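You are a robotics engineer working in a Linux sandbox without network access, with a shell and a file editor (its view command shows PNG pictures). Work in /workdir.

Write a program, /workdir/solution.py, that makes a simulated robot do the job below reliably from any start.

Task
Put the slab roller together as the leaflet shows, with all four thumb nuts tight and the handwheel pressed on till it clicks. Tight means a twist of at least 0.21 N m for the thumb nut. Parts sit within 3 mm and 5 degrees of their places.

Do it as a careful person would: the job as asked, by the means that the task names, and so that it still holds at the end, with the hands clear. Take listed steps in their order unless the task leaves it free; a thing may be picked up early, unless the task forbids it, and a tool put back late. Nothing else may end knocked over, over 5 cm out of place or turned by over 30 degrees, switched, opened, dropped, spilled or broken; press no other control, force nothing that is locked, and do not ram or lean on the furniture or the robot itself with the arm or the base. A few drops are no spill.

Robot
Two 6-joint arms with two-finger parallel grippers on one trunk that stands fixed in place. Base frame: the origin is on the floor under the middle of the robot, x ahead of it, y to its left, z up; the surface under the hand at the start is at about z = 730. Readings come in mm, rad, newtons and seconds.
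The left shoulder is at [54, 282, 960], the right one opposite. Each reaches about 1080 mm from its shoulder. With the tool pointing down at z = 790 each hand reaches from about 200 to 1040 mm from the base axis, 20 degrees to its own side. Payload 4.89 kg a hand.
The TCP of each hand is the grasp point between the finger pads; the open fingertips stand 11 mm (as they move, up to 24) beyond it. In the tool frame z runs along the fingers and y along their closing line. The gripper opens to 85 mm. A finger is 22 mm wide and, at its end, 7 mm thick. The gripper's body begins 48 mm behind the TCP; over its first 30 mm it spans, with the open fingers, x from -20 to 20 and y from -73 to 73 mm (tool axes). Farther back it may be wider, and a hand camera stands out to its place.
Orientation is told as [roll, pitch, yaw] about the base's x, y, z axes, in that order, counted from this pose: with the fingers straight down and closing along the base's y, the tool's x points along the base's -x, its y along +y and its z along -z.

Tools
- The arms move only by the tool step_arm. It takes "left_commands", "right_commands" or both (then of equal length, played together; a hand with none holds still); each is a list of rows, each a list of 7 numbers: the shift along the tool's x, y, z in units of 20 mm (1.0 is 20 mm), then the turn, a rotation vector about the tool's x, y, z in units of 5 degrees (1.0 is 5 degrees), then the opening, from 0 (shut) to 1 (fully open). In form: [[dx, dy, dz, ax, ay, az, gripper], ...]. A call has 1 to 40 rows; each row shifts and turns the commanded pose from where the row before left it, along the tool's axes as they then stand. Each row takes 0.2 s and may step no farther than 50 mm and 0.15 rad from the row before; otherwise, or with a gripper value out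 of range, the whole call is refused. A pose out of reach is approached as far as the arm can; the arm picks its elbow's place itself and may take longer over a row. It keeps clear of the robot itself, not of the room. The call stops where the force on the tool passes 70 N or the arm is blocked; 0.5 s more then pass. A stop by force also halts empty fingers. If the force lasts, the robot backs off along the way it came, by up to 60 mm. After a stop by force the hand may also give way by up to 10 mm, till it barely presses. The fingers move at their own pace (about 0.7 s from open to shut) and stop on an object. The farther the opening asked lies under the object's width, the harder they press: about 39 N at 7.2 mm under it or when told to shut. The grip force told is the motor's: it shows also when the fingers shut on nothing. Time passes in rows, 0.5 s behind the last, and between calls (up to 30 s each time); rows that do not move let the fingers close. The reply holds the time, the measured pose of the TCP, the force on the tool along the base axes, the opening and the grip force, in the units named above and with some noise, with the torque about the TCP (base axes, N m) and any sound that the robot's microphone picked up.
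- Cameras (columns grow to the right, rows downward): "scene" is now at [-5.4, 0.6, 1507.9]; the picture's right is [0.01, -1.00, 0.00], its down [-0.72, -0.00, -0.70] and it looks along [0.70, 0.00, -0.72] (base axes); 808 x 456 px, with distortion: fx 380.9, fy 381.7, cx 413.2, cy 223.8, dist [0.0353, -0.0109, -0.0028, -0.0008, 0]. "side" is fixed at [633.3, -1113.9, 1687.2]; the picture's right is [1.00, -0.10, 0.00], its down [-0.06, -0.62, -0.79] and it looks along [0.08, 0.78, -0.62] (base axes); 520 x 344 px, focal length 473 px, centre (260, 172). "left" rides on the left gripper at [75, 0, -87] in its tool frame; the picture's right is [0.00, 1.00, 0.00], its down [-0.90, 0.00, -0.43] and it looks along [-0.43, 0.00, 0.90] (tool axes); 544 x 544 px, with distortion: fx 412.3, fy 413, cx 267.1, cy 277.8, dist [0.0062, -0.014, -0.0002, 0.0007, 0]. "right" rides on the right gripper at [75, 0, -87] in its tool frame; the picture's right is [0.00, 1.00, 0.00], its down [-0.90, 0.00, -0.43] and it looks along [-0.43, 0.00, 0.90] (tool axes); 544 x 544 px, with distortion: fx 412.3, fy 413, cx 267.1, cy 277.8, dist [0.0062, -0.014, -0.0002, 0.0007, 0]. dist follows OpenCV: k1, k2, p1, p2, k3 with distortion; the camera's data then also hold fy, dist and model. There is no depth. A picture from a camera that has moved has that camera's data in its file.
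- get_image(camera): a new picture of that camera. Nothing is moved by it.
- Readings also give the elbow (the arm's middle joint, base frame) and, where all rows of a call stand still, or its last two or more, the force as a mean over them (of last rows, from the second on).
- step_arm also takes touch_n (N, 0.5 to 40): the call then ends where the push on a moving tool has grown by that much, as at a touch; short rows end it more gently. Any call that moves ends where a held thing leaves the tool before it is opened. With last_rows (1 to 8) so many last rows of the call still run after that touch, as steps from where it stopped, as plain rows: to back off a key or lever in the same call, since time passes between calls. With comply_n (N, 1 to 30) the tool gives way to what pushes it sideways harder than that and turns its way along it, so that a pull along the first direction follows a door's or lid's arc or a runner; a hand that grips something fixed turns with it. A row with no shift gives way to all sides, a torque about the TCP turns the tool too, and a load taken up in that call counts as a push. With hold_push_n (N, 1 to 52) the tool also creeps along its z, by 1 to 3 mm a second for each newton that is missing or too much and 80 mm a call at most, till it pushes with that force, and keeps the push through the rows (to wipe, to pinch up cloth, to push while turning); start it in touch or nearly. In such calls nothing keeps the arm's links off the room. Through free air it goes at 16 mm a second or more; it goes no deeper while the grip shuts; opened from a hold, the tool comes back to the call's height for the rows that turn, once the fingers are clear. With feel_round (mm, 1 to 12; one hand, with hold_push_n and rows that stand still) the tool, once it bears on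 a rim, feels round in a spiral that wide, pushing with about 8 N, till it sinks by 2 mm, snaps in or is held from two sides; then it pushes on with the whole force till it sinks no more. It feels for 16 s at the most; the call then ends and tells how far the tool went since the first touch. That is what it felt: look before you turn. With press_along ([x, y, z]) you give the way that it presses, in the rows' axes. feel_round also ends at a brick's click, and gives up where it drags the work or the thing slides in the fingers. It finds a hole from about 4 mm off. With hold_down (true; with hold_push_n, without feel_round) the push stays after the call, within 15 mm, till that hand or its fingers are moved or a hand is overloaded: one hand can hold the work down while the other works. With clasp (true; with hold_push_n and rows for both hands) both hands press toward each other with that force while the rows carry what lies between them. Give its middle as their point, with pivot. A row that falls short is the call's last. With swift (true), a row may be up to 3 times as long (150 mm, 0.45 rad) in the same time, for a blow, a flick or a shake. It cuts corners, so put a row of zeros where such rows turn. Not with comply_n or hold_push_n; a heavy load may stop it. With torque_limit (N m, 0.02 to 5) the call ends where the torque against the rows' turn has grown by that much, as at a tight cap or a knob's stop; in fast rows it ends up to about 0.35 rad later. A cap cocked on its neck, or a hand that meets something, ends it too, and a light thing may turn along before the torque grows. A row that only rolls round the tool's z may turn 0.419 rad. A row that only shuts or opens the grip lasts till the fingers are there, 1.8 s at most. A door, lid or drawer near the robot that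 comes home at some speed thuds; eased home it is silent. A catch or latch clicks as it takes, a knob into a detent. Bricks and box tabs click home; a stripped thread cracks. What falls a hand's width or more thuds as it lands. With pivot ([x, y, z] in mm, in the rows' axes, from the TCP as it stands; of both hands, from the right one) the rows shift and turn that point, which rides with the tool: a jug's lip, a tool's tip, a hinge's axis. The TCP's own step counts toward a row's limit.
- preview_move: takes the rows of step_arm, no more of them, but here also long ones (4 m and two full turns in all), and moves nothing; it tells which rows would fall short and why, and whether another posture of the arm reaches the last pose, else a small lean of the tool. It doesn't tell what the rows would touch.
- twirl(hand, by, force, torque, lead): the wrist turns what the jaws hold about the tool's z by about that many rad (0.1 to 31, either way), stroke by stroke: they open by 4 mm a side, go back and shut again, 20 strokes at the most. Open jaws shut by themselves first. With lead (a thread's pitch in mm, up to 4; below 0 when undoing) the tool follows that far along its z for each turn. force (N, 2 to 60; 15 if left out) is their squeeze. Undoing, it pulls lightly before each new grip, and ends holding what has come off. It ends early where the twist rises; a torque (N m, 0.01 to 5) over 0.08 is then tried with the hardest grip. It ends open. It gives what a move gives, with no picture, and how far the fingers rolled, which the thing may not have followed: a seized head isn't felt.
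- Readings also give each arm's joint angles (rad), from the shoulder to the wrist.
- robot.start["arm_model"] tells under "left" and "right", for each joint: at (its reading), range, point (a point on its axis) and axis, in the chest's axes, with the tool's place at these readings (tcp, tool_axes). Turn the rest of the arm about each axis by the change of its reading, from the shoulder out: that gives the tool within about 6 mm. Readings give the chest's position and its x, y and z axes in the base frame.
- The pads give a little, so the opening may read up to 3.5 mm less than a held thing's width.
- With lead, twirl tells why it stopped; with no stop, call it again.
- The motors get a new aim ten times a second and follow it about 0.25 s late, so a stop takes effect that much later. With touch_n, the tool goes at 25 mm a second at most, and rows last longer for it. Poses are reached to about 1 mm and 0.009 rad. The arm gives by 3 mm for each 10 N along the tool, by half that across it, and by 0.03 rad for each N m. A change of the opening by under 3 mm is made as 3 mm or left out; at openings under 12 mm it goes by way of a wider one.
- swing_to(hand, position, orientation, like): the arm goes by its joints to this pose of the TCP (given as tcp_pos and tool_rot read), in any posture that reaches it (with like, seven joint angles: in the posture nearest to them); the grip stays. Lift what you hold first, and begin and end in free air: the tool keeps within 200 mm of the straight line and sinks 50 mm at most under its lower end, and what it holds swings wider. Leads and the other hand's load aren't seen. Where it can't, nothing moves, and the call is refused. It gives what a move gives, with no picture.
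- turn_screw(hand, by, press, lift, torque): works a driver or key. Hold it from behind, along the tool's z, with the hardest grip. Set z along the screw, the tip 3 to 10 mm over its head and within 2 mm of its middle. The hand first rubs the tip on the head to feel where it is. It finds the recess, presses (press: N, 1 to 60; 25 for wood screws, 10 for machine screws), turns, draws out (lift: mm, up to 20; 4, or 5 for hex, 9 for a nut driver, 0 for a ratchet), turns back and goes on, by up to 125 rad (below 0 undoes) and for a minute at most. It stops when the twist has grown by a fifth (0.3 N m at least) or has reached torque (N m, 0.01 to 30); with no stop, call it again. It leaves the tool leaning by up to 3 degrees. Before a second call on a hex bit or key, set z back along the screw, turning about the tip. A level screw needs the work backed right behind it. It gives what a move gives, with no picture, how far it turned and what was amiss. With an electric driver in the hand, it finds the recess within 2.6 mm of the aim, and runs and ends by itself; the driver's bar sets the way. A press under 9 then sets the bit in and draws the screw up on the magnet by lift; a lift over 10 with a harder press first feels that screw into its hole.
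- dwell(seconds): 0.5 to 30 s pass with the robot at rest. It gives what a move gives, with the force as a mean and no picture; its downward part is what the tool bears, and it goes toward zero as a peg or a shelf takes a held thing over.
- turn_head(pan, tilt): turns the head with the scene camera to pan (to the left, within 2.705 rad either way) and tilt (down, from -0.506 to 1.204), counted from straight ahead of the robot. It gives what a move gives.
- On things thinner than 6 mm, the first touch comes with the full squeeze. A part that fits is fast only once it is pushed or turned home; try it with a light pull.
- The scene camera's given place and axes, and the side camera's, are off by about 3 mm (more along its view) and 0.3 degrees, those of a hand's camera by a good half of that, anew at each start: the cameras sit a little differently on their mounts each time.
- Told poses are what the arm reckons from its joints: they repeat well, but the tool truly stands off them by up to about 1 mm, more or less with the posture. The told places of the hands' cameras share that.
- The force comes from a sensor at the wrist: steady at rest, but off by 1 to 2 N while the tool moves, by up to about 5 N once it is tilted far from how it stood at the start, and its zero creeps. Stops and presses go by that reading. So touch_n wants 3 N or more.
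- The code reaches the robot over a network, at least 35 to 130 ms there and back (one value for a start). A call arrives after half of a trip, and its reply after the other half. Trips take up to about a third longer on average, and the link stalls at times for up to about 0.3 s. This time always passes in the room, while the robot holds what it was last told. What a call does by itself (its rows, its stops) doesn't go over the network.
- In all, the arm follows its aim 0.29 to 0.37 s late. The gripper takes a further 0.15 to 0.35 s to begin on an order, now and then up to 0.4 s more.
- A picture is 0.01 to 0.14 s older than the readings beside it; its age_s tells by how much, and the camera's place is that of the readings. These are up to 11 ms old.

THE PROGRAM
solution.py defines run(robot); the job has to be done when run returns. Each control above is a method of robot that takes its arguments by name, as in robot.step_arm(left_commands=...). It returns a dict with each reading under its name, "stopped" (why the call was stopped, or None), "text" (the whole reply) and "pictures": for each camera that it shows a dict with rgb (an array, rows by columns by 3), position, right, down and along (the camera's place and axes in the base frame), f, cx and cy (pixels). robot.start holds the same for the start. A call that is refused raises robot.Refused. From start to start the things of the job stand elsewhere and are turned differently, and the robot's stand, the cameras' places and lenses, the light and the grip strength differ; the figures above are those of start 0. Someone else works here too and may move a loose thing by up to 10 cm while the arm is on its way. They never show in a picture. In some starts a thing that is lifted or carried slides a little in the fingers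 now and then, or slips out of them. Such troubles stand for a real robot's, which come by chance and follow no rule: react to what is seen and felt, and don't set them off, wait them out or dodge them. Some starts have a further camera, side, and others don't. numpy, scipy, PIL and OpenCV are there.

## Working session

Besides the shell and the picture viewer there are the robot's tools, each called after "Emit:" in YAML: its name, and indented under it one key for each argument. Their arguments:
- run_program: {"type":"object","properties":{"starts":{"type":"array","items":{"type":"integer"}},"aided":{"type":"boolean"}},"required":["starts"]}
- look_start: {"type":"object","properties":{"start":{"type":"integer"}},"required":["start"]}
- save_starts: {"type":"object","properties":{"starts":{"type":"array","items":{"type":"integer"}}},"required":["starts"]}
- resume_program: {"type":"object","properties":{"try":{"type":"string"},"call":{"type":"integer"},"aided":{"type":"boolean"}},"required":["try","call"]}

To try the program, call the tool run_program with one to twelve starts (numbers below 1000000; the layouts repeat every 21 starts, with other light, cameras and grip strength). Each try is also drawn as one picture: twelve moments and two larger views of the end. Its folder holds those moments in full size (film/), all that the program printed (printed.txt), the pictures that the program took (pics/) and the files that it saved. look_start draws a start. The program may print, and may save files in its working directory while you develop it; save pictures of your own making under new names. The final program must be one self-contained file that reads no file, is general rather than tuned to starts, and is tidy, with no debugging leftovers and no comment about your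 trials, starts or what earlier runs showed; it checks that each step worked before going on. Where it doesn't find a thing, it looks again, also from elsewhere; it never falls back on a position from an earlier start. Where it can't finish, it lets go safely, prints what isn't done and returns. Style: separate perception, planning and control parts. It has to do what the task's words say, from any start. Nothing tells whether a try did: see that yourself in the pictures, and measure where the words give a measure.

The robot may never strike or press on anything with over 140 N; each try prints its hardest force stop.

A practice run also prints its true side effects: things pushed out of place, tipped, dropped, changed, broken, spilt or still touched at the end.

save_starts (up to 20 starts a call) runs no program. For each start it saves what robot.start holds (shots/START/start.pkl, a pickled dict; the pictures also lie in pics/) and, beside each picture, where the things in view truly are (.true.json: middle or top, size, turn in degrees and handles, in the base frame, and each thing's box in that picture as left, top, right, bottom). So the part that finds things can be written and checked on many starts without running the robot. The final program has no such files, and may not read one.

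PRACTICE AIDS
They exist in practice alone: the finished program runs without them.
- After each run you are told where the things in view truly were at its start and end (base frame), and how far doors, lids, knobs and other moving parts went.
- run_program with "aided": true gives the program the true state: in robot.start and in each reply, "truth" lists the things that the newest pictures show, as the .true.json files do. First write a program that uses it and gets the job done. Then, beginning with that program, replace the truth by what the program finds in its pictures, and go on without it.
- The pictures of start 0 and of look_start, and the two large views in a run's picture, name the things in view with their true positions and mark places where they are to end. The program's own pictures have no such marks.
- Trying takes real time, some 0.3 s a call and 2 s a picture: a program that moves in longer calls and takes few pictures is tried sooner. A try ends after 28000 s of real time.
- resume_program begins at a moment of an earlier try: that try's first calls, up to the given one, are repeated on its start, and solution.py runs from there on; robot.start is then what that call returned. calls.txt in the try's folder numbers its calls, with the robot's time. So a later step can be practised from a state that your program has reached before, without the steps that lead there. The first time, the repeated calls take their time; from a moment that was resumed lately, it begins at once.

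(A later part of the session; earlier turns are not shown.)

View /workdir/runs/002_start1/pics/000_scene.png

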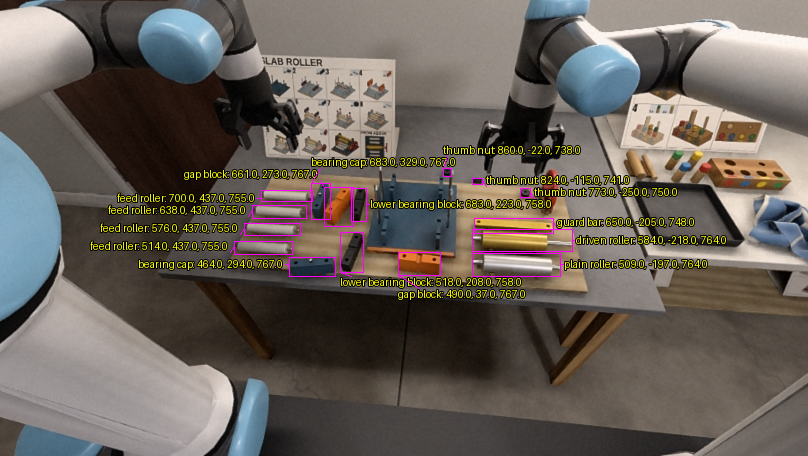

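View /workdir/shots/1/pics/000_right.png

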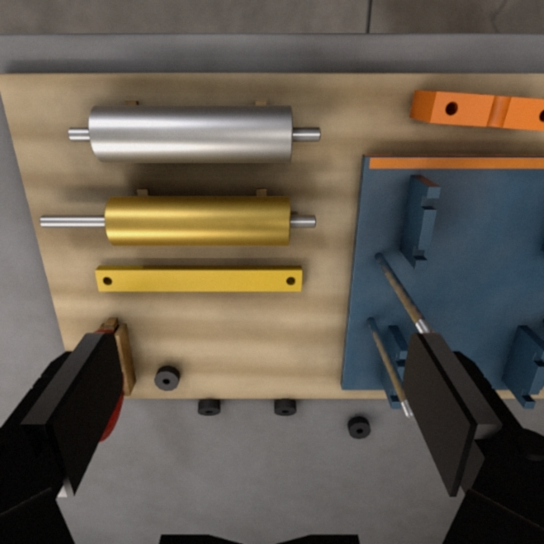

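```bash
mkdir -p /workdir/dev && cd /workdir && cat > dev/lib0.py <<'EOF'
import numpy as np, cv2, pickle
from scipy.spatial.transform import Rotation as Rot
R0 = np.diag([-1., 1., -1.])
def rpy(r, p, y): return Rot.from_euler('xyz', [r, p, y]).as_matrix() @ R0
def to_rpy(R): return Rot.from_matrix(R @ R0).as_euler('xyz')
class Arm:
    def __init__(s, robot, side):
        s.robot, s.side = robot, side; s.grip = 1.0
        s.take(robot.start)
    def take(s, r):
        s.r = r
        s.p = np.array(r[s.side + '_tcp_pos'], float); s.R = rpy(*r[s.side + '_tool_rot'])
        s.F = np.array(r[s.side + '_wrist_force']); s.T = np.array(r[s.side + '_torque']); s.open = r[s.side + '_opening']
    def rows(s, p, R, step=45., astep=0.14, p0=None, Rs=None):
        p0 = s.p if p0 is None else p0; Rs = s.R if Rs is None else Rs
        d = np.asarray(p, float) - p0; w = Rot.from_matrix(Rs.T @ R).as_rotvec()
        n = int(max(1, np.ceil(np.linalg.norm(d) / step), np.ceil(np.linalg.norm(w) / astep)))
        out = []
        for i in range(n):
            Ri = Rs @ Rot.from_rotvec(w * i / n).as_matrix()
            out.append([*(Ri.T @ d / n / 20), *(np.degrees(w / n) / 5), s.grip])
        return [[float(v) for v in r] for r in out]
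    def go(s, p, R=None, step=45., **kw):
        R = s.R if R is None else R
        rows = s.rows(p, R, step)
        while rows:
            r = s.robot.step_arm(**{s.side + '_commands': rows[:40]}, **kw); rows = rows[40:]
            s.take(r)
            if r['stopped']: print('stopped', r['stopped']); break
        print(s.side, 'go', np.round(p, 1), '->', s.p, np.round(to_rpy(s.R), 3), 'F', s.F, 't', r['t'], list(r.get('pictures', {})))
        return r
    def pic(s):
        return s.robot.get_image(camera=s.side)['pictures'][s.side]
EOF
cat dev/lib0.py > solution.py; cat >> solution.py <<'EOF'
def run(robot):
    L, Rr = Arm(robot, 'left'), Arm(robot, 'right')
    r = L.go([700, 330, 1000], rpy(0, -0.5, 0)); print(r['text']); print(r.keys())
    L.pic()
    L.go([860, 330, 900], rpy(0, -0.75, 0)); L.pic()
    L.go([900, 260, 870], rpy(0, -0.75, 0)); L.pic()
    L.go([900, 400, 870], rpy(0, -0.75, 0)); L.pic()
    L.go([600, 400, 1000], rpy(0, 0, 0))
    Rr.go([640, 40, 960], rpy(0, 0, 0)); Rr.pic()
    Rr.go([600, 40, 950], rpy(0, 0.44, 0)); Rr.pic()
    Rr.go([700, -280, 900], rpy(0, 0, 0)); Rr.pic()
    Rr.go([750, -280, 900], rpy(0, 0, -1.57)); Rr.pic()
    Rr.go([550, -280, 900], rpy(0, 0, -1.57)); Rr.pic()
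EOF
```

```text
(no output)
```

Emit:
run_program:
  starts: [1]
  aided: true

```text
start 1: the program ran to its end; ended at 22 s after 19 calls; force stops 0; side effects: none; picture: runs/003_start1/film.png
truly, at the start (base frame, mm): lower bearing block middle [518.0, 208.0, 758.0], turned 82.0 degrees; lower bearing block middle [683.0, 223.0, 758.0], turned -90.0 degrees; gap block middle [490.0, 37.0, 767.0], turned 176.0 degrees; gap block middle [661.0, 273.0, 767.0], turned 72.0 degrees; bearing cap middle [464.0, 294.0, 767.0], turned -170.0 degrees; bearing cap middle [683.0, 329.0, 767.0], turned -90.0 degrees; plain roller middle [509.0, -197.0, 764.0], turned 180.0 degrees; driven roller middle [584.0, -218.0, 764.0], turned 180.0 degrees; feed roller middle [514.0, 437.0, 755.0], turned 180.0 degrees; feed roller middle [576.0, 437.0, 755.0], turned 180.0 degrees; feed roller middle [638.0, 437.0, 755.0], turned 180.0 degrees; feed roller middle [700.0, 437.0, 755.0], turned 180.0 degrees; guard bar middle [650.0, -205.0, 748.0], turned -90.0 degrees; thumb nut middle [860.0, -22.0, 738.0], turned 121.0 degrees; thumb nut middle [773.0, -250.0, 750.0], turned 50.0 degrees; thumb nut middle [824.0, -115.0, 741.0], turned 134.0 degrees
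truly, at the end (base frame, mm): lower bearing block middle [518.0, 208.0, 758.0], turned 82.0 degrees; lower bearing block middle [683.0, 223.0, 758.0], turned -90.0 degrees; gap block middle [490.0, 37.0, 767.0], turned 176.0 degrees; gap block middle [661.0, 273.0, 767.0], turned 72.0 degrees; bearing cap middle [464.0, 294.0, 767.0], turned -170.0 degrees; bearing cap middle [683.0, 329.0, 767.0], turned -90.0 degrees; plain roller middle [509.0, -197.0, 764.0], turned 180.0 degrees; driven roller middle [584.0, -218.0, 764.0], turned 180.0 degrees; feed roller middle [514.0, 437.0, 755.0], turned 180.0 degrees; feed roller middle [576.0, 437.0, 755.0], turned 180.0 degrees; feed roller middle [638.0, 437.0, 755.0], turned 180.0 degrees; feed roller middle [700.0, 437.0, 755.0], turned 180.0 degrees; guard bar middle [650.0, -205.0, 748.0], turned -90.0 degrees; thumb nut middle [860.0, -22.0, 738.0], turned 121.0 degrees; thumb nut middle [773.0, -250.0, 750.0], turned 50.0 degrees; thumb nut middle [824.0, -115.0, 741.0], turned 134.0 degrees
left go [ 700  330 1000] -> [699.4 329.2 999.7] [ 0.002 -0.496 -0.   ] F [-0.2  0.   2.2] t 1.5 []
t: 1.5
left_tcp_pos: [699.4, 329.2, 999.7]
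left_tool_rot: [0.002, -0.496, 0.0]
left_wrist_force: [-0.2, 0.0, 2.2]
left_torque: [0.01, 0.14, 0.02]
left_opening: 85.2
left_gripper_force: 0.1
left_joint angles: [-0.082, 0.227, 0.0, 1.906, 2.627, 1.534, -0.073]
left_elbow: [156.1, 421.0, 1373.9]
right_tcp_pos: [542.9, -138.2, 1037.0]
right_tool_rot: [0.0, 0.0, 0.002]
right_wrist_force: [0.1, -0.2, 0.2]
right_torque: [0.03, 0.02, -0.01]
right_opening: 85.2
right_gripper_force: 0.1
right_joint angles: [0.286, 0.152, 0.0, 1.681, 1.833, 1.573, 0.286]
right_elbow: [118.9, -395.2, 1379.8]
left joints allow a turn about the tool's z of: [2.967, -3.142]
chest position: [-0.0, -0.0, 959.9]
chest axes: [[1.0, 0.0, 0.0001], [0.0, 1.0, 0.0], [-0.0001, 0.0, 1.0]]
head pan, tilt: [0.086, 0.864]
dict_keys(['stopped', 'text', 't', 'left_tcp_pos', 'left_tool_rot', 'left_wrist_force', 'left_torque', 'left_opening', 'left_gripper_force', 'left_joint angles', 'left_elbow', 'right_tcp_pos', 'right_tool_rot', 'right_wrist_force', 'right_torque', 'right_opening', 'right_gripper_force', 'right_joint angles', 'right_elbow', "left joints allow a turn about the tool's z of", 'chest position', 'chest axes', 'head pan, tilt', 'truth', 'pictures'])
left go [860 330 900] -> [860.9 330.3 900.7] [ 0.    -0.752 -0.002] F [ 0.7 -0.4  3.1] t 3.5 []
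left go [900 260 870] -> [899.6 260.2 870.1] [ 0.    -0.752 -0.002] F [0.6 1.1 2.7] t 5.6 []
left go [900 400 870] -> [900.  399.8 868.9] [ 0.    -0.752 -0.002] F [ 0.7 -0.8  2.9] t 8.1 []
left go [ 600  400 1000] -> [ 600.4  398.9 1001.3] [-0.004 -0.003  0.005] F [ 0.5 -0.1  0.3] t 10.7 []
right go [640  40 960] -> [639.3  39.6 959.8] [-0.003  0.002  0.002] F [-0.7  0.   0.9] t 12.4 []
right go [600  40 950] -> [600.4  40.6 950.2] [ 0.003  0.433 -0.002] F [-0.1  0.1  0.8] t 14.1 []
right go [ 700 -280  900] -> [ 700.2 -281.   899.5] [ 0.005  0.005 -0.002] F [-0.2 -0.5  1. ] t 16.6 []
right go [ 750 -280  900] -> [ 749.9 -279.8  900. ] [-0.004 -0.01  -1.567] F [-0.8  0.3 -0.2] t 19.8 []
right go [ 550 -280  900] -> [ 549.5 -279.8  898.4] [ 0.009  0.    -1.574] F [ 0.2 -0.3 -0.1] t 21.7 []
```

```bash
cd /workdir; ls -R runs/003_start1; cat runs/003_start1/calls.txt | cut -c1-200
```

```text
runs/003_start1:
calls.txt
film
film.png
pics
printed.txt
solution.py

runs/003_start1/film:
00_0s.png
01_0s.png
02_6s.png
03_6s.png
04_11s.png
05_11s.png
06_17s.png
07_17s.png
08_22s.png
09_22s.png
10_22s.png
11_22s.png

runs/003_start1/pics:
000_left.json
000_left.png
000_right.json
000_right.png
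000_scene.json
000_scene.png
000_side.json
000_side.png
002_left.json
002_left.png
004_left.json
004_left.png
007_left.json
007_left.png
009_left.json
009_left.png
013_right.json
013_right.png
015_right.json
015_right.png
018_right.json
018_right.png
020_right.json
020_right.png
023_right.json
023_right.png
1 1.5 s step_arm
2 1.6 s get_image
3 3.5 s step_arm
4 3.6 s get_image
5 5.6 s step_arm
6 5.7 s get_image
7 8.1 s step_arm
8 8.2 s get_image
9 10.7 s step_arm
10 12.4 s step_arm
11 12.6 s get_image
12 14.1 s step_arm
13 14.2 s get_image
14 16.6 s step_arm
15 16.7 s get_image
16 19.8 s step_arm
17 19.9 s get_image
18 21.7 s step_arm
19 21.8 s get_image
```

```bash
cd /workdir; cat > dev/mont.py <<'EOF'
import sys
from PIL import Image, ImageDraw
def mont(files, out, cols=2, scale=1.0, rot=0, crop=None):
    ims=[]
    for f in files:
        im=Image.open(f).convert('RGB')
        if crop: im=im.crop(crop)
        if rot: im=im.rotate(rot,expand=True)
        im=im.resize((int(im.width*scale),int(im.height*scale)),Image.LANCZOS)
        ImageDraw.Draw(im).text((3,3),'/'.join(f.split('/')[-3:]),fill=(0,255,0))
        ims.append(im)
    w=max(i.width for i in ims); h=max(i.height for i in ims)
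    W=Image.new('RGB',(w*cols,h*((len(ims)+cols-1)//cols)))
    for k,im in enumerate(ims): W.paste(im,((k%cols)*w,(k//cols)*h))
    W.save(out)
if __name__=='__main__':
    import argparse
    a=argparse.ArgumentParser(); a.add_argument('f',nargs='+'); a.add_argument('-o',default='/tmp/m.png'); a.add_argument('-c',type=int,default=2); a.add_argument('-s',type=float,default=1); a.add_argument('-r',type=int,default=0); a.add_argument('--crop',type=int,nargs=4)
    a=a.parse_args(); mont(a.f,a.o,a.c,a.s,a.r,a.crop)
EOF
P=runs/003_start1/pics; python3 dev/mont.py $P/002_left.png $P/004_left.png $P/007_left.png $P/009_left.png -r 180 -s 1.5
```

```text
(no output)
```

View /tmp/m.png

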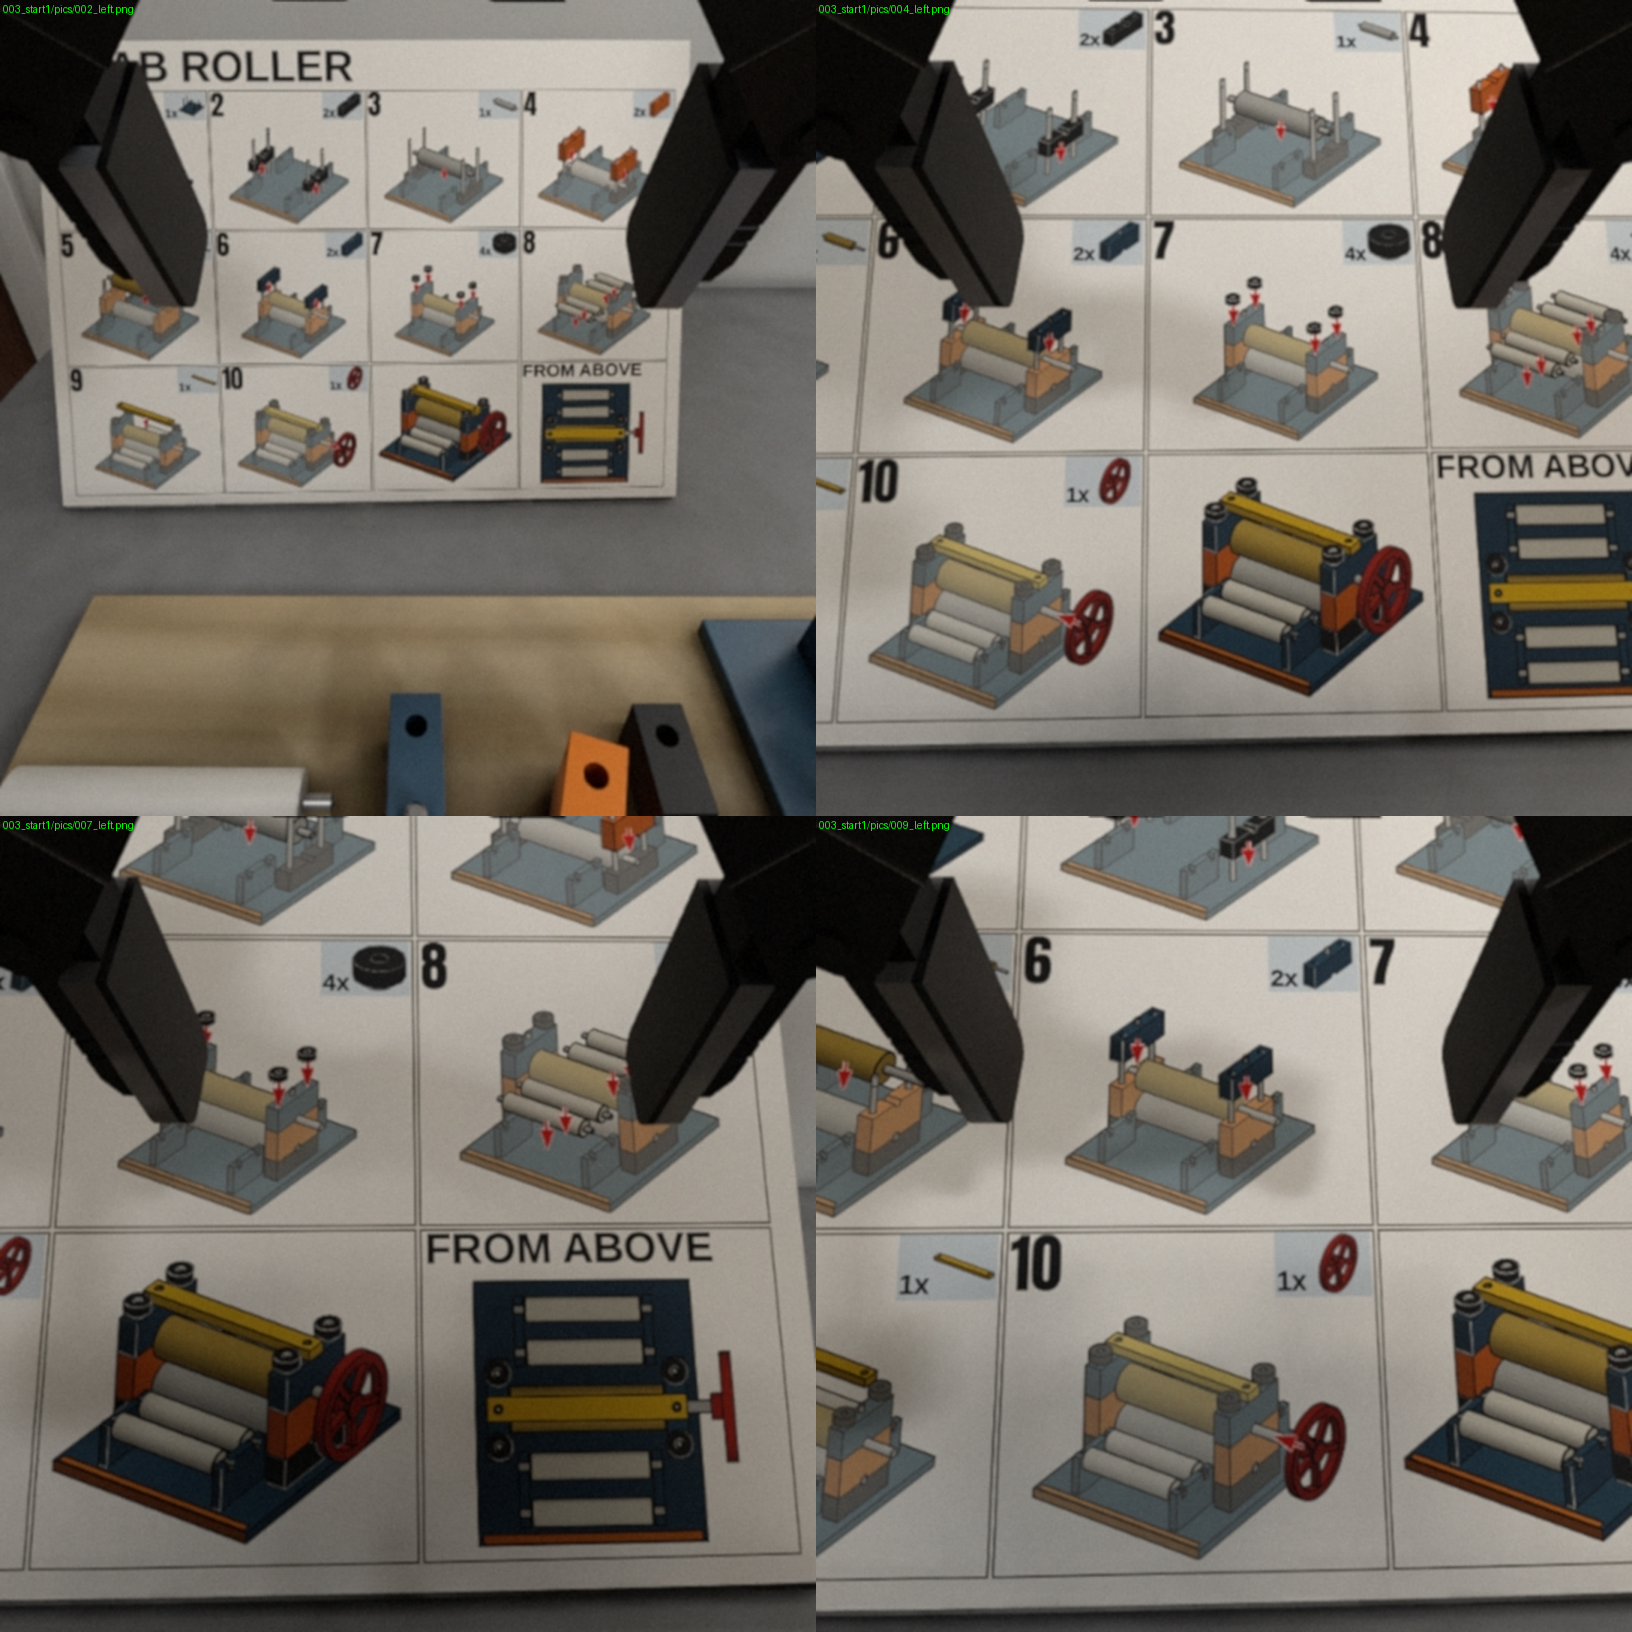

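```bash
cd /workdir; P=runs/003_start1/pics; python3 dev/mont.py $P/013_right.png $P/015_right.png $P/018_right.png $P/020_right.png $P/023_right.png -r 180 -s 1.2 -c 3
```

```text
(no output)
```

View /tmp/m.png

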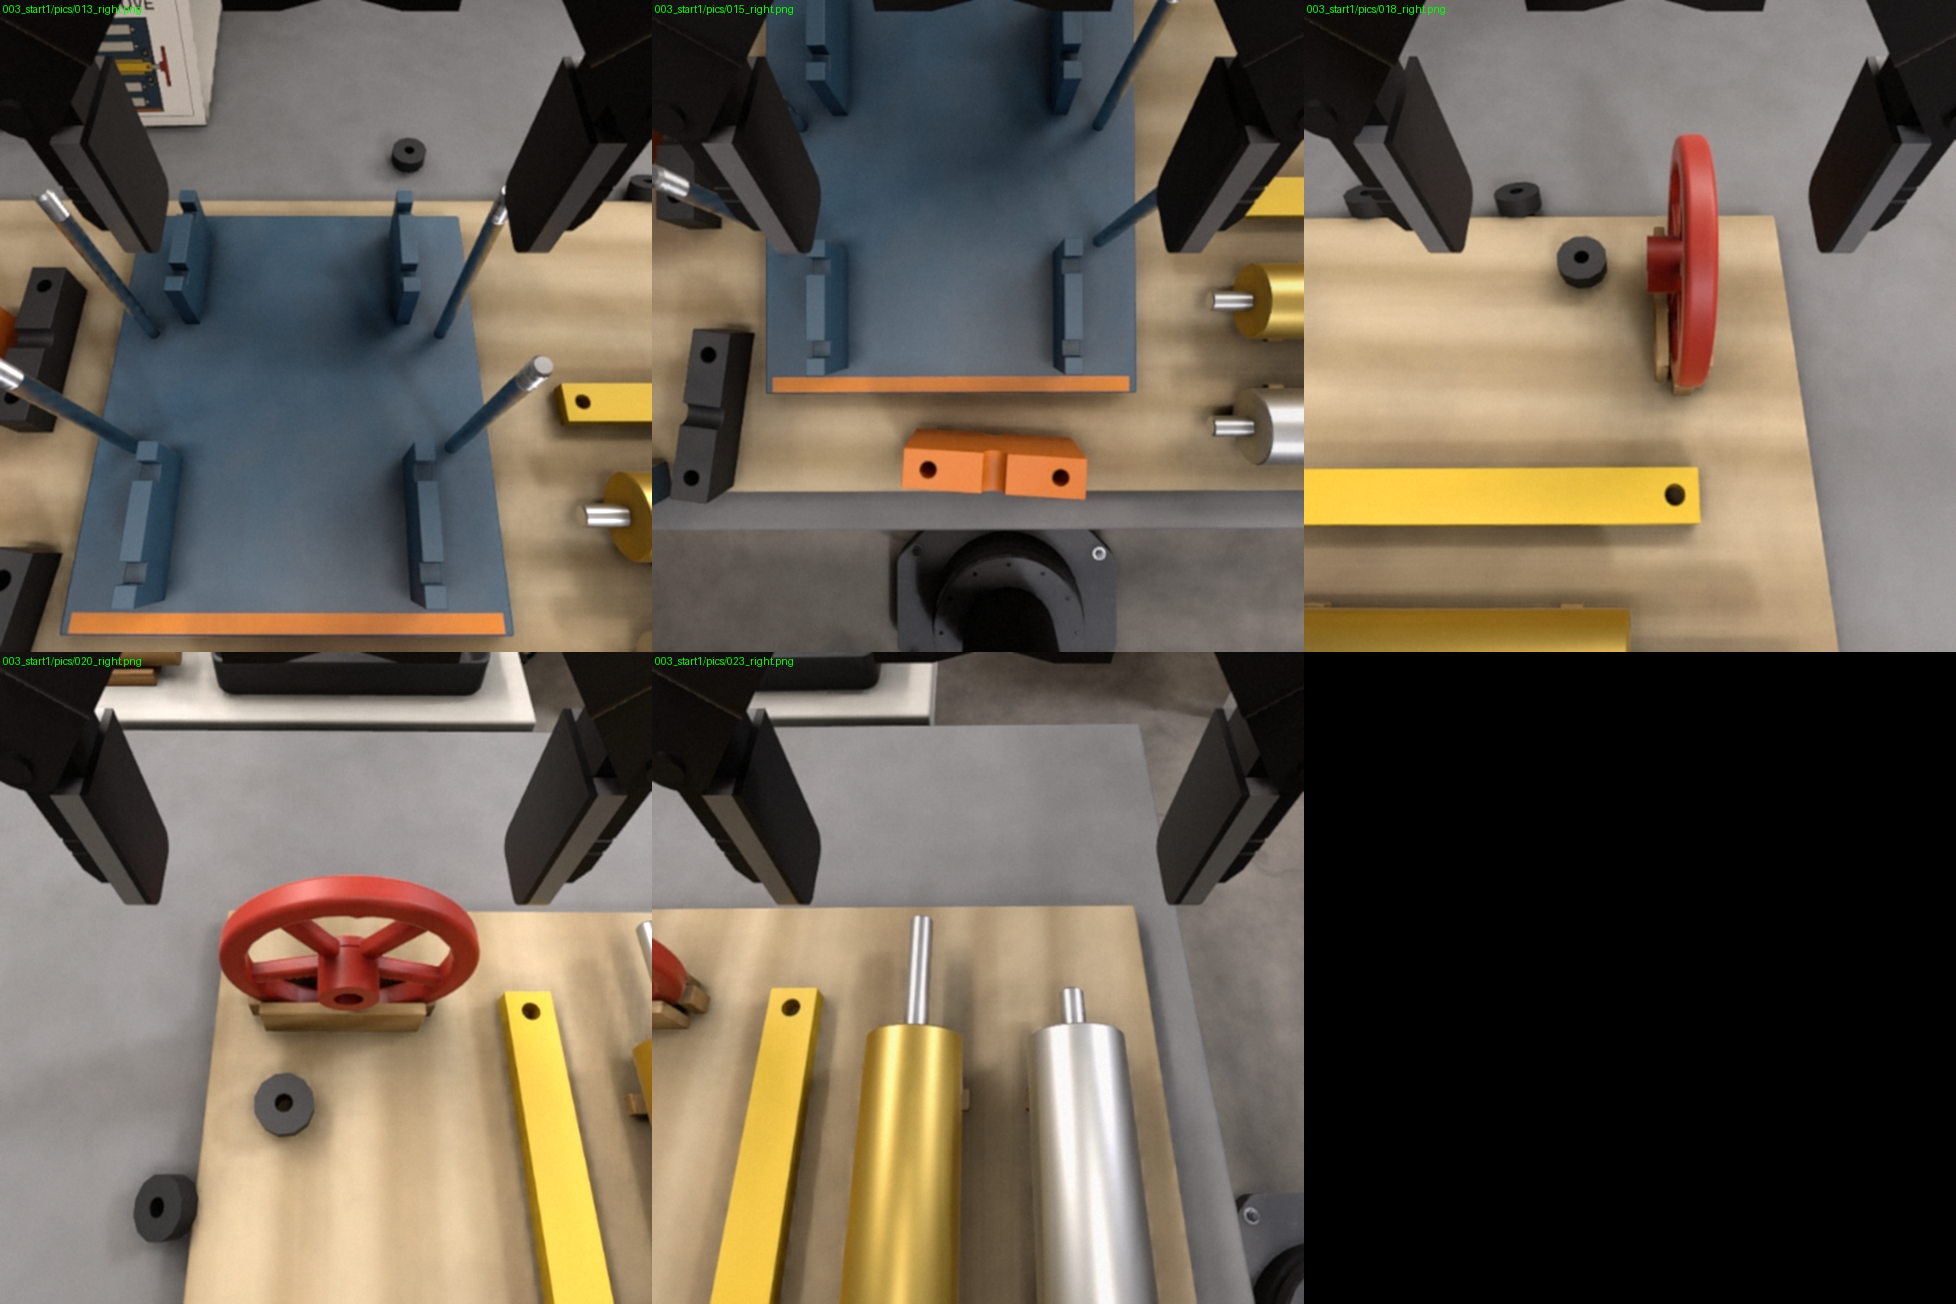

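```bash
cd /workdir; cat dev/lib0.py > solution.py; cat >> solution.py <<'EOF'
def run(robot):
    L, Rr = Arm(robot, 'left'), Arm(robot, 'right')
    L.go([550, 450, 1050], rpy(0, 0, 0))
    Rr.go([600, -50, 980], rpy(0, 0, 0))
    def raw(rows):
        r = robot.step_arm(right_commands=rows); Rr.take(r); print('raw', rows[0], len(rows), Rr.p, r['right_tool_rot'], r['t'], r['right_joint angles'])
    for i in range(3): raw([[0,0,0,0,0,0,1]])
    for i in range(8): raw([[0,0.01,0,0,0,0,1]])
    for i in range(8): raw([[0,-0.01,0,0,0,0,1]])
    for i in range(5): raw([[0.025,0,0,0,0,0,1]])
    for i in range(5): raw([[0,0,0,0,0,0.02,1]])
    for i in range(3):
        raw([[0,1,0,0,0,0,1]]); raw([[0,-1,0,0,0,0,1]])
    for i in range(2):
        raw([[0,0,1,0,0,0,1]]); raw([[0,0,-1,0,0,0,1]])
    r = robot.dwell(seconds=1.0); Rr.take(r); print(Rr.p, r['right_tool_rot'])
    for i in range(4): Rr.go([610, -40, 970], rpy(0, 0, 0))
    c = np.array([665, 50, 800.])
    for yaw, pitch, d in [(0,0,200),(0.8,0,200),(1.57,0,200),(2.4,0,200),(1.57,-0.5,220),(0.7,-0.5,220),(0,-0.6,220),(-0.8,-0.5,220),(-1.57,-0.5,220),(-1.57,0,200),(-0.8,0,200),(0,0.43,220)]:
        R = rpy(0, pitch, yaw)
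        al = R @ np.array([-0.30, 0, 0.95])
        cam = c - al * (d + 87)
        p = cam - R @ np.array([75, 0, -87.])
        Rr.go(p, R); Rr.pic()
EOF
```

```text
(no output)
```

Emit:
run_program:
  starts: [1]

```text
start 1: the program ran to its end; ended at 69 s after 70 calls; force stops 0; side effects: none; picture: runs/004_start1/film.png
truly, at the start (base frame, mm): lower bearing block middle [518.0, 208.0, 758.0], turned 82.0 degrees; lower bearing block middle [683.0, 223.0, 758.0], turned -90.0 degrees; gap block middle [490.0, 37.0, 767.0], turned 176.0 degrees; gap block middle [661.0, 273.0, 767.0], turned 72.0 degrees; bearing cap middle [464.0, 294.0, 767.0], turned -170.0 degrees; bearing cap middle [683.0, 329.0, 767.0], turned -90.0 degrees; plain roller middle [509.0, -197.0, 764.0], turned 180.0 degrees; driven roller middle [584.0, -218.0, 764.0], turned 180.0 degrees; feed roller middle [514.0, 437.0, 755.0], turned 180.0 degrees; feed roller middle [576.0, 437.0, 755.0], turned 180.0 degrees; feed roller middle [638.0, 437.0, 755.0], turned 180.0 degrees; feed roller middle [700.0, 437.0, 755.0], turned 180.0 degrees; guard bar middle [650.0, -205.0, 748.0], turned -90.0 degrees; thumb nut middle [860.0, -22.0, 738.0], turned 121.0 degrees; thumb nut middle [773.0, -250.0, 750.0], turned 50.0 degrees; thumb nut middle [824.0, -115.0, 741.0], turned 134.0 degrees
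truly, at the end (base frame, mm): lower bearing block middle [518.0, 208.0, 758.0], turned 82.0 degrees; lower bearing block middle [683.0, 223.0, 758.0], turned -90.0 degrees; gap block middle [490.0, 37.0, 767.0], turned 176.0 degrees; gap block middle [661.0, 273.0, 767.0], turned 72.0 degrees; bearing cap middle [464.0, 294.0, 767.0], turned -170.0 degrees; bearing cap middle [683.0, 329.0, 767.0], turned -90.0 degrees; plain roller middle [509.0, -197.0, 764.0], turned 180.0 degrees; driven roller middle [584.0, -218.0, 764.0], turned 180.0 degrees; feed roller middle [514.0, 437.0, 755.0], turned 180.0 degrees; feed roller middle [576.0, 437.0, 755.0], turned 180.0 degrees; feed roller middle [638.0, 437.0, 755.0], turned 180.0 degrees; feed roller middle [700.0, 437.0, 755.0], turned 180.0 degrees; guard bar middle [650.0, -205.0, 748.0], turned -90.0 degrees; thumb nut middle [860.0, -22.0, 738.0], turned 121.0 degrees; thumb nut middle [773.0, -250.0, 750.0], turned 50.0 degrees; thumb nut middle [824.0, -115.0, 741.0], turned 134.0 degrees
3]
raw [0, -1, 0, 0, 0, 0, 1] 1 [597.5 -50.3 980. ] [0.0, 0.0, -0.007] 33.3 [0.396, 0.407, 0.0, 1.499, 1.906, 1.571, 0.403]
raw [0, 1, 0, 0, 0, 0, 1] 1 [597.9 -29.9 980.2] [-0.002, 0.0, -0.007] 34.4 [0.424, 0.435, 0.0, 1.457, 1.89, 1.573, 0.433]
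raw [0, -1, 0, 0, 0, 0, 1] 1 [597.4 -49.8 979.6] [0.0, 0.0, -0.007] 35.3 [0.396, 0.407, 0.0, 1.499, 1.906, 1.571, 0.403]
raw [0, 0, 1, 0, 0, 0, 1] 1 [597.1 -50.3 960.1] [0.0, 0.0, -0.009] 36.2 [0.396, 0.422, 0.0, 1.529, 1.95, 1.571, 0.403]
raw [0, 0, -1, 0, 0, 0, 1] 1 [597.4 -50.3 980.2] [0.0, 0.0, -0.007] 37.1 [0.396, 0.405, 0.0, 1.499, 1.906, 1.571, 0.403]
raw [0, 0, 1, 0, 0, 0, 1] 1 [597.2 -50.4 959.7] [-0.002, 0.0, -0.007] 38.0 [0.396, 0.422, 0.0, 1.529, 1.951, 1.571, 0.403]
raw [0, 0, -1, 0, 0, 0, 1] 1 [597.1 -50.4 979.8] [0.0, 0.0, -0.007] 39.0 [0.396, 0.405, 0.0, 1.499, 1.906, 1.571, 0.403]
[597.1 -50.4 979.9] [0.0, 0.0, -0.007]
right go [610 -40 970] -> [610.  -39.7 970.7] [-0.002  0.    -0.009] F [ 0.2  0.3 -0.5] t 41.5 []
right go [610 -40 970] -> [610.1 -40.1 968.9] [-0.002  0.     0.009] F [ 0.  -0.4 -0.3] t 42.4 []
right go [610 -40 970] -> [610.1 -39.9 970. ] [0. 0. 0.] F [-0.3 -0.3 -0.2] t 43.3 []
right go [610 -40 970] -> [610.1 -39.9 970. ] [0. 0. 0.] F [-0.3 -0.3  0.2] t 44.3 []
right go [653.9  50.  985.6] -> [653.6  49.8 985.8] [-0.003  0.002  0.   ] F [-0.2  0.2  0.5] t 45.6 []
right go [657.3  42.  985.6] -> [657.8  41.8 986.3] [ 0.005 -0.005  0.801] F [-0.3  0.2  0.8] t 47.6 []
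right go [665.   38.9 985.6] -> [665.1  39.4 985.8] [ 0.    -0.002  1.567] F [-0.1  0.6 -0.3] t 49.7 []
right go [673.2  42.5 985.6] -> [673.   42.  985.6] [0.003 0.004 2.4  ] F [-0.1  0.2 -0.3] t 51.7 []
right go [664.9 -63.1 971.4] -> [665.1 -63.  971.5] [-0.003 -0.501  1.565] F [-0.2  0.   0.7] t 54.0 []
right go [578.5 -22.9 971.4] -> [578.2 -23.  971.1] [ 0.005 -0.501  0.7  ] F [ 0.5 -0.3  0.2] t 56.2 []
right go [535.3  50.  959.2] -> [534.8  48.9 959.6] [-0.007 -0.602  0.007] F [ 1.1 -0.8  0.1] t 58.3 []
right go [586.2 131.1 971.4] -> [587.  132.4 971.4] [ 0.005 -0.496 -0.803] F [ 1.4 -0.6  0.2] t 60.3 []
right go [664.9 163.1 971.4] -> [642.7 153.6 971.2] [ 0.002 -0.498 -1.349] F [1.2 0.6 0.6] t 62.4 []
right go [665.   61.1 985.6] -> [664.4  61.4 985. ] [ 0.    -0.006 -1.574] F [-1.   0.   0.6] t 64.0 []
right go [657.3  58.  985.6] -> [657.5  58.  986.2] [ 0.002  0.002 -0.803] F [-0.5 -0.1  1. ] t 66.1 []
right go [734.8  50.  993.1] -> [717.   50.9 991.4] [-0.026  0.337 -0.178] F [-0.9  0.1  1.1] t 68.5 []
```

```bash
cd /workdir; head -42 runs/004_start1/printed.txt | cut -c1-150; P=runs/004_start1/pics; python3 dev/mont.py $(ls $P/*_right.png | tail -12) -r 180 -s 0.9 -c 4
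```

```text
left go [ 550  450 1050] -> [ 549.8  450.4 1049.5] [-0.002  0.     0.   ] F [ 0.2 -0.3 -0.2] t 1.5 []
right go [600 -50 980] -> [600.2 -50.2 980.2] [-0.003  0.002  0.002] F [-0.2 -0.5  0.6] t 2.8 []
raw [0, 0, 0, 0, 0, 0, 1] 1 [600.1 -50.2 979.8] [0.0, 0.0, 0.0] 3.7 [0.394, 0.412, 0.0, 1.491, 1.902, 1.571, 0.394]
raw [0, 0, 0, 0, 0, 0, 1] 1 [600.2 -50.3 979.9] [0.0, 0.0, 0.0] 4.6 [0.394, 0.412, 0.0, 1.491, 1.902, 1.571, 0.394]
raw [0, 0, 0, 0, 0, 0, 1] 1 [600.2 -50.3 979.8] [0.0, 0.0, 0.0] 5.6 [0.394, 0.412, 0.0, 1.491, 1.902, 1.571, 0.394]
raw [0, 0.01, 0, 0, 0, 0, 1] 1 [600.2 -50.3 979.8] [0.0, 0.0, 0.0] 6.5 [0.394, 0.412, 0.0, 1.491, 1.902, 1.571, 0.394]
raw [0, 0.01, 0, 0, 0, 0, 1] 1 [600.2 -50.3 979.8] [0.0, 0.0, 0.0] 7.4 [0.394, 0.412, 0.0, 1.491, 1.902, 1.571, 0.394]
raw [0, 0.01, 0, 0, 0, 0, 1] 1 [600.2 -50.3 979.8] [0.0, 0.0, 0.0] 8.3 [0.394, 0.412, 0.0, 1.491, 1.902, 1.571, 0.394]
raw [0, 0.01, 0, 0, 0, 0, 1] 1 [599.9 -49.1 979.9] [0.0, 0.0, 0.002] 9.2 [0.396, 0.412, 0.0, 1.489, 1.902, 1.571, 0.394]
raw [0, 0.01, 0, 0, 0, 0, 1] 1 [599.9 -49.2 979.8] [0.0, 0.0, 0.002] 10.2 [0.396, 0.412, 0.0, 1.489, 1.902, 1.571, 0.394]
raw [0, 0.01, 0, 0, 0, 0, 1] 1 [599.9 -49.2 979.8] [0.0, 0.0, 0.002] 11.1 [0.396, 0.412, 0.0, 1.489, 1.902, 1.571, 0.394]
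raw [0, 0.01, 0, 0, 0, 0, 1] 1 [599.9 -49.2 979.8] [0.0, 0.0, 0.002] 12.0 [0.396, 0.412, 0.0, 1.489, 1.902, 1.571, 0.394]
raw [0, 0.01, 0, 0, 0, 0, 1] 1 [599.8 -48.3 980. ] [0.0, 0.0, 0.002] 12.9 [0.398, 0.414, 0.0, 1.487, 1.902, 1.571, 0.396]
raw [0, -0.01, 0, 0, 0, 0, 1] 1 [599.9 -48.9 979.9] [0.0, 0.0, 0.002] 13.8 [0.396, 0.412, 0.0, 1.489, 1.902, 1.571, 0.394]
raw [0, -0.01, 0, 0, 0, 0, 1] 1 [599.9 -48.9 980. ] [0.0, 0.0, 0.002] 14.8 [0.396, 0.412, 0.0, 1.489, 1.902, 1.571, 0.394]
raw [0, -0.01, 0, 0, 0, 0, 1] 1 [599.9 -48.9 980. ] [0.0, 0.0, 0.002] 15.7 [0.396, 0.412, 0.0, 1.489, 1.902, 1.571, 0.394]
raw [0, -0.01, 0, 0, 0, 0, 1] 1 [599.9 -48.9 980. ] [0.0, 0.0, 0.002] 16.6 [0.396, 0.412, 0.0, 1.489, 1.902, 1.571, 0.394]
raw [0, -0.01, 0, 0, 0, 0, 1] 1 [599.9 -48.9 980. ] [0.0, 0.0, 0.002] 17.5 [0.396, 0.412, 0.0, 1.489, 1.902, 1.571, 0.394]
raw [0, -0.01, 0, 0, 0, 0, 1] 1 [600.  -50.2 979.9] [0.0, 0.0, 0.002] 18.5 [0.394, 0.412, 0.0, 1.491, 1.902, 1.571, 0.394]
raw [0, -0.01, 0, 0, 0, 0, 1] 1 [600.  -50.2 980. ] [0.0, 0.0, 0.002] 19.4 [0.394, 0.412, 0.0, 1.491, 1.902, 1.571, 0.394]
raw [0, -0.01, 0, 0, 0, 0, 1] 1 [600.  -50.2 980. ] [0.0, 0.0, 0.002] 20.3 [0.394, 0.412, 0.0, 1.491, 1.902, 1.571, 0.394]
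raw [0.025, 0, 0, 0, 0, 0, 1] 1 [600.  -50.2 980. ] [0.0, 0.0, 0.002] 21.2 [0.394, 0.412, 0.0, 1.491, 1.902, 1.571, 0.394]
raw [0.025, 0, 0, 0, 0, 0, 1] 1 [599.  -50.3 979.7] [0.0, 0.0, 0.002] 22.2 [0.394, 0.41, 0.0, 1.494, 1.904, 1.571, 0.394]
raw [0.025, 0, 0, 0, 0, 0, 1] 1 [599.1 -50.3 979.7] [0.0, 0.0, 0.002] 23.1 [0.394, 0.41, 0.0, 1.494, 1.904, 1.571, 0.394]
raw [0.025, 0, 0, 0, 0, 0, 1] 1 [598.  -50.3 979.7] [0.0, 0.0, 0.002] 24.0 [0.396, 0.408, 0.0, 1.497, 1.904, 1.571, 0.394]
raw [0.025, 0, 0, 0, 0, 0, 1] 1 [598.1 -50.3 979.7] [0.0, 0.0, 0.002] 24.9 [0.396, 0.408, 0.0, 1.496, 1.904, 1.571, 0.394]
raw [0, 0, 0, 0, 0, 0.02, 1] 1 [598.1 -50.3 979.7] [0.0, 0.0, 0.002] 25.8 [0.396, 0.408, 0.0, 1.497, 1.904, 1.571, 0.394]
raw [0, 0, 0, 0, 0, 0.02, 1] 1 [598.1 -50.3 979.7] [0.0, 0.0, -0.009] 26.7 [0.396, 0.408, 0.0, 1.497, 1.904, 1.571, 0.403]
raw [0, 0, 0, 0, 0, 0.02, 1] 1 [598.1 -50.3 979.7] [0.0, 0.0, -0.007] 27.6 [0.396, 0.408, 0.0, 1.497, 1.904, 1.571, 0.403]
raw [0, 0, 0, 0, 0, 0.02, 1] 1 [598.1 -50.3 979.7] [0.0, 0.0, -0.007] 28.6 [0.396, 0.408, 0.0, 1.497, 1.904, 1.571, 0.403]
raw [0, 0, 0, 0, 0, 0.02, 1] 1 [598.1 -50.3 979.7] [0.0, 0.0, -0.007] 29.5 [0.396, 0.408, 0.0, 1.497, 1.904, 1.571, 0.403]
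raw [0, 1, 0, 0, 0, 0, 1] 1 [597.7 -30.  980.2] [-0.002, 0.0, -0.009] 30.4 [0.424, 0.435, 0.0, 1.457, 1.89, 1.573, 0.433]
raw [0, -1, 0, 0, 0, 0, 1] 1 [597.3 -50.2 980.2] [0.002, 0.0, -0.007] 31.3 [0.396, 0.405, 0.0, 1.499, 1.906, 1.571, 0.403]
raw [0, 1, 0, 0, 0, 0, 1] 1 [597.8 -29.7 979.5] [-0.002, 0.0, -0.009] 32.4 [0.426, 0.435, 0.0, 1.456, 1.89, 1.573, 0.433]
raw [0, -1, 0, 0, 0, 0, 1] 1 [597.5 -50.3 980. ] [0.0, 0.0, -0.007] 33.3 [0.396, 0.407, 0.0, 1.499, 1.906, 1.571, 0.403]
raw [0, 1, 0, 0, 0, 0, 1] 1 [597.9 -29.9 980.2] [-0.002, 0.0, -0.007] 34.4 [0.424, 0.435, 0.0, 1.457, 1.89, 1.573, 0.433]
raw [0, -1, 0, 0, 0, 0, 1] 1 [597.4 -49.8 979.6] [0.0, 0.0, -0.007] 35.3 [0.396, 0.407, 0.0, 1.499, 1.906, 1.571, 0.403]
raw [0, 0, 1, 0, 0, 0, 1] 1 [597.1 -50.3 960.1] [0.0, 0.0, -0.009] 36.2 [0.396, 0.422, 0.0, 1.529, 1.95, 1.571, 0.403]
raw [0, 0, -1, 0, 0, 0, 1] 1 [597.4 -50.3 980.2] [0.0, 0.0, -0.007] 37.1 [0.396, 0.405, 0.0, 1.499, 1.906, 1.571, 0.403]
raw [0, 0, 1, 0, 0, 0, 1] 1 [597.2 -50.4 959.7] [-0.002, 0.0, -0.007] 38.0 [0.396, 0.422, 0.0, 1.529, 1.951, 1.571, 0.403]
raw [0, 0, -1, 0, 0, 0, 1] 1 [597.1 -50.4 979.8] [0.0, 0.0, -0.007] 39.0 [0.396, 0.405, 0.0, 1.499, 1.906, 1.571, 0.403]
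[597.1 -50.4 979.9] [0.0, 0.0, -0.007]
```

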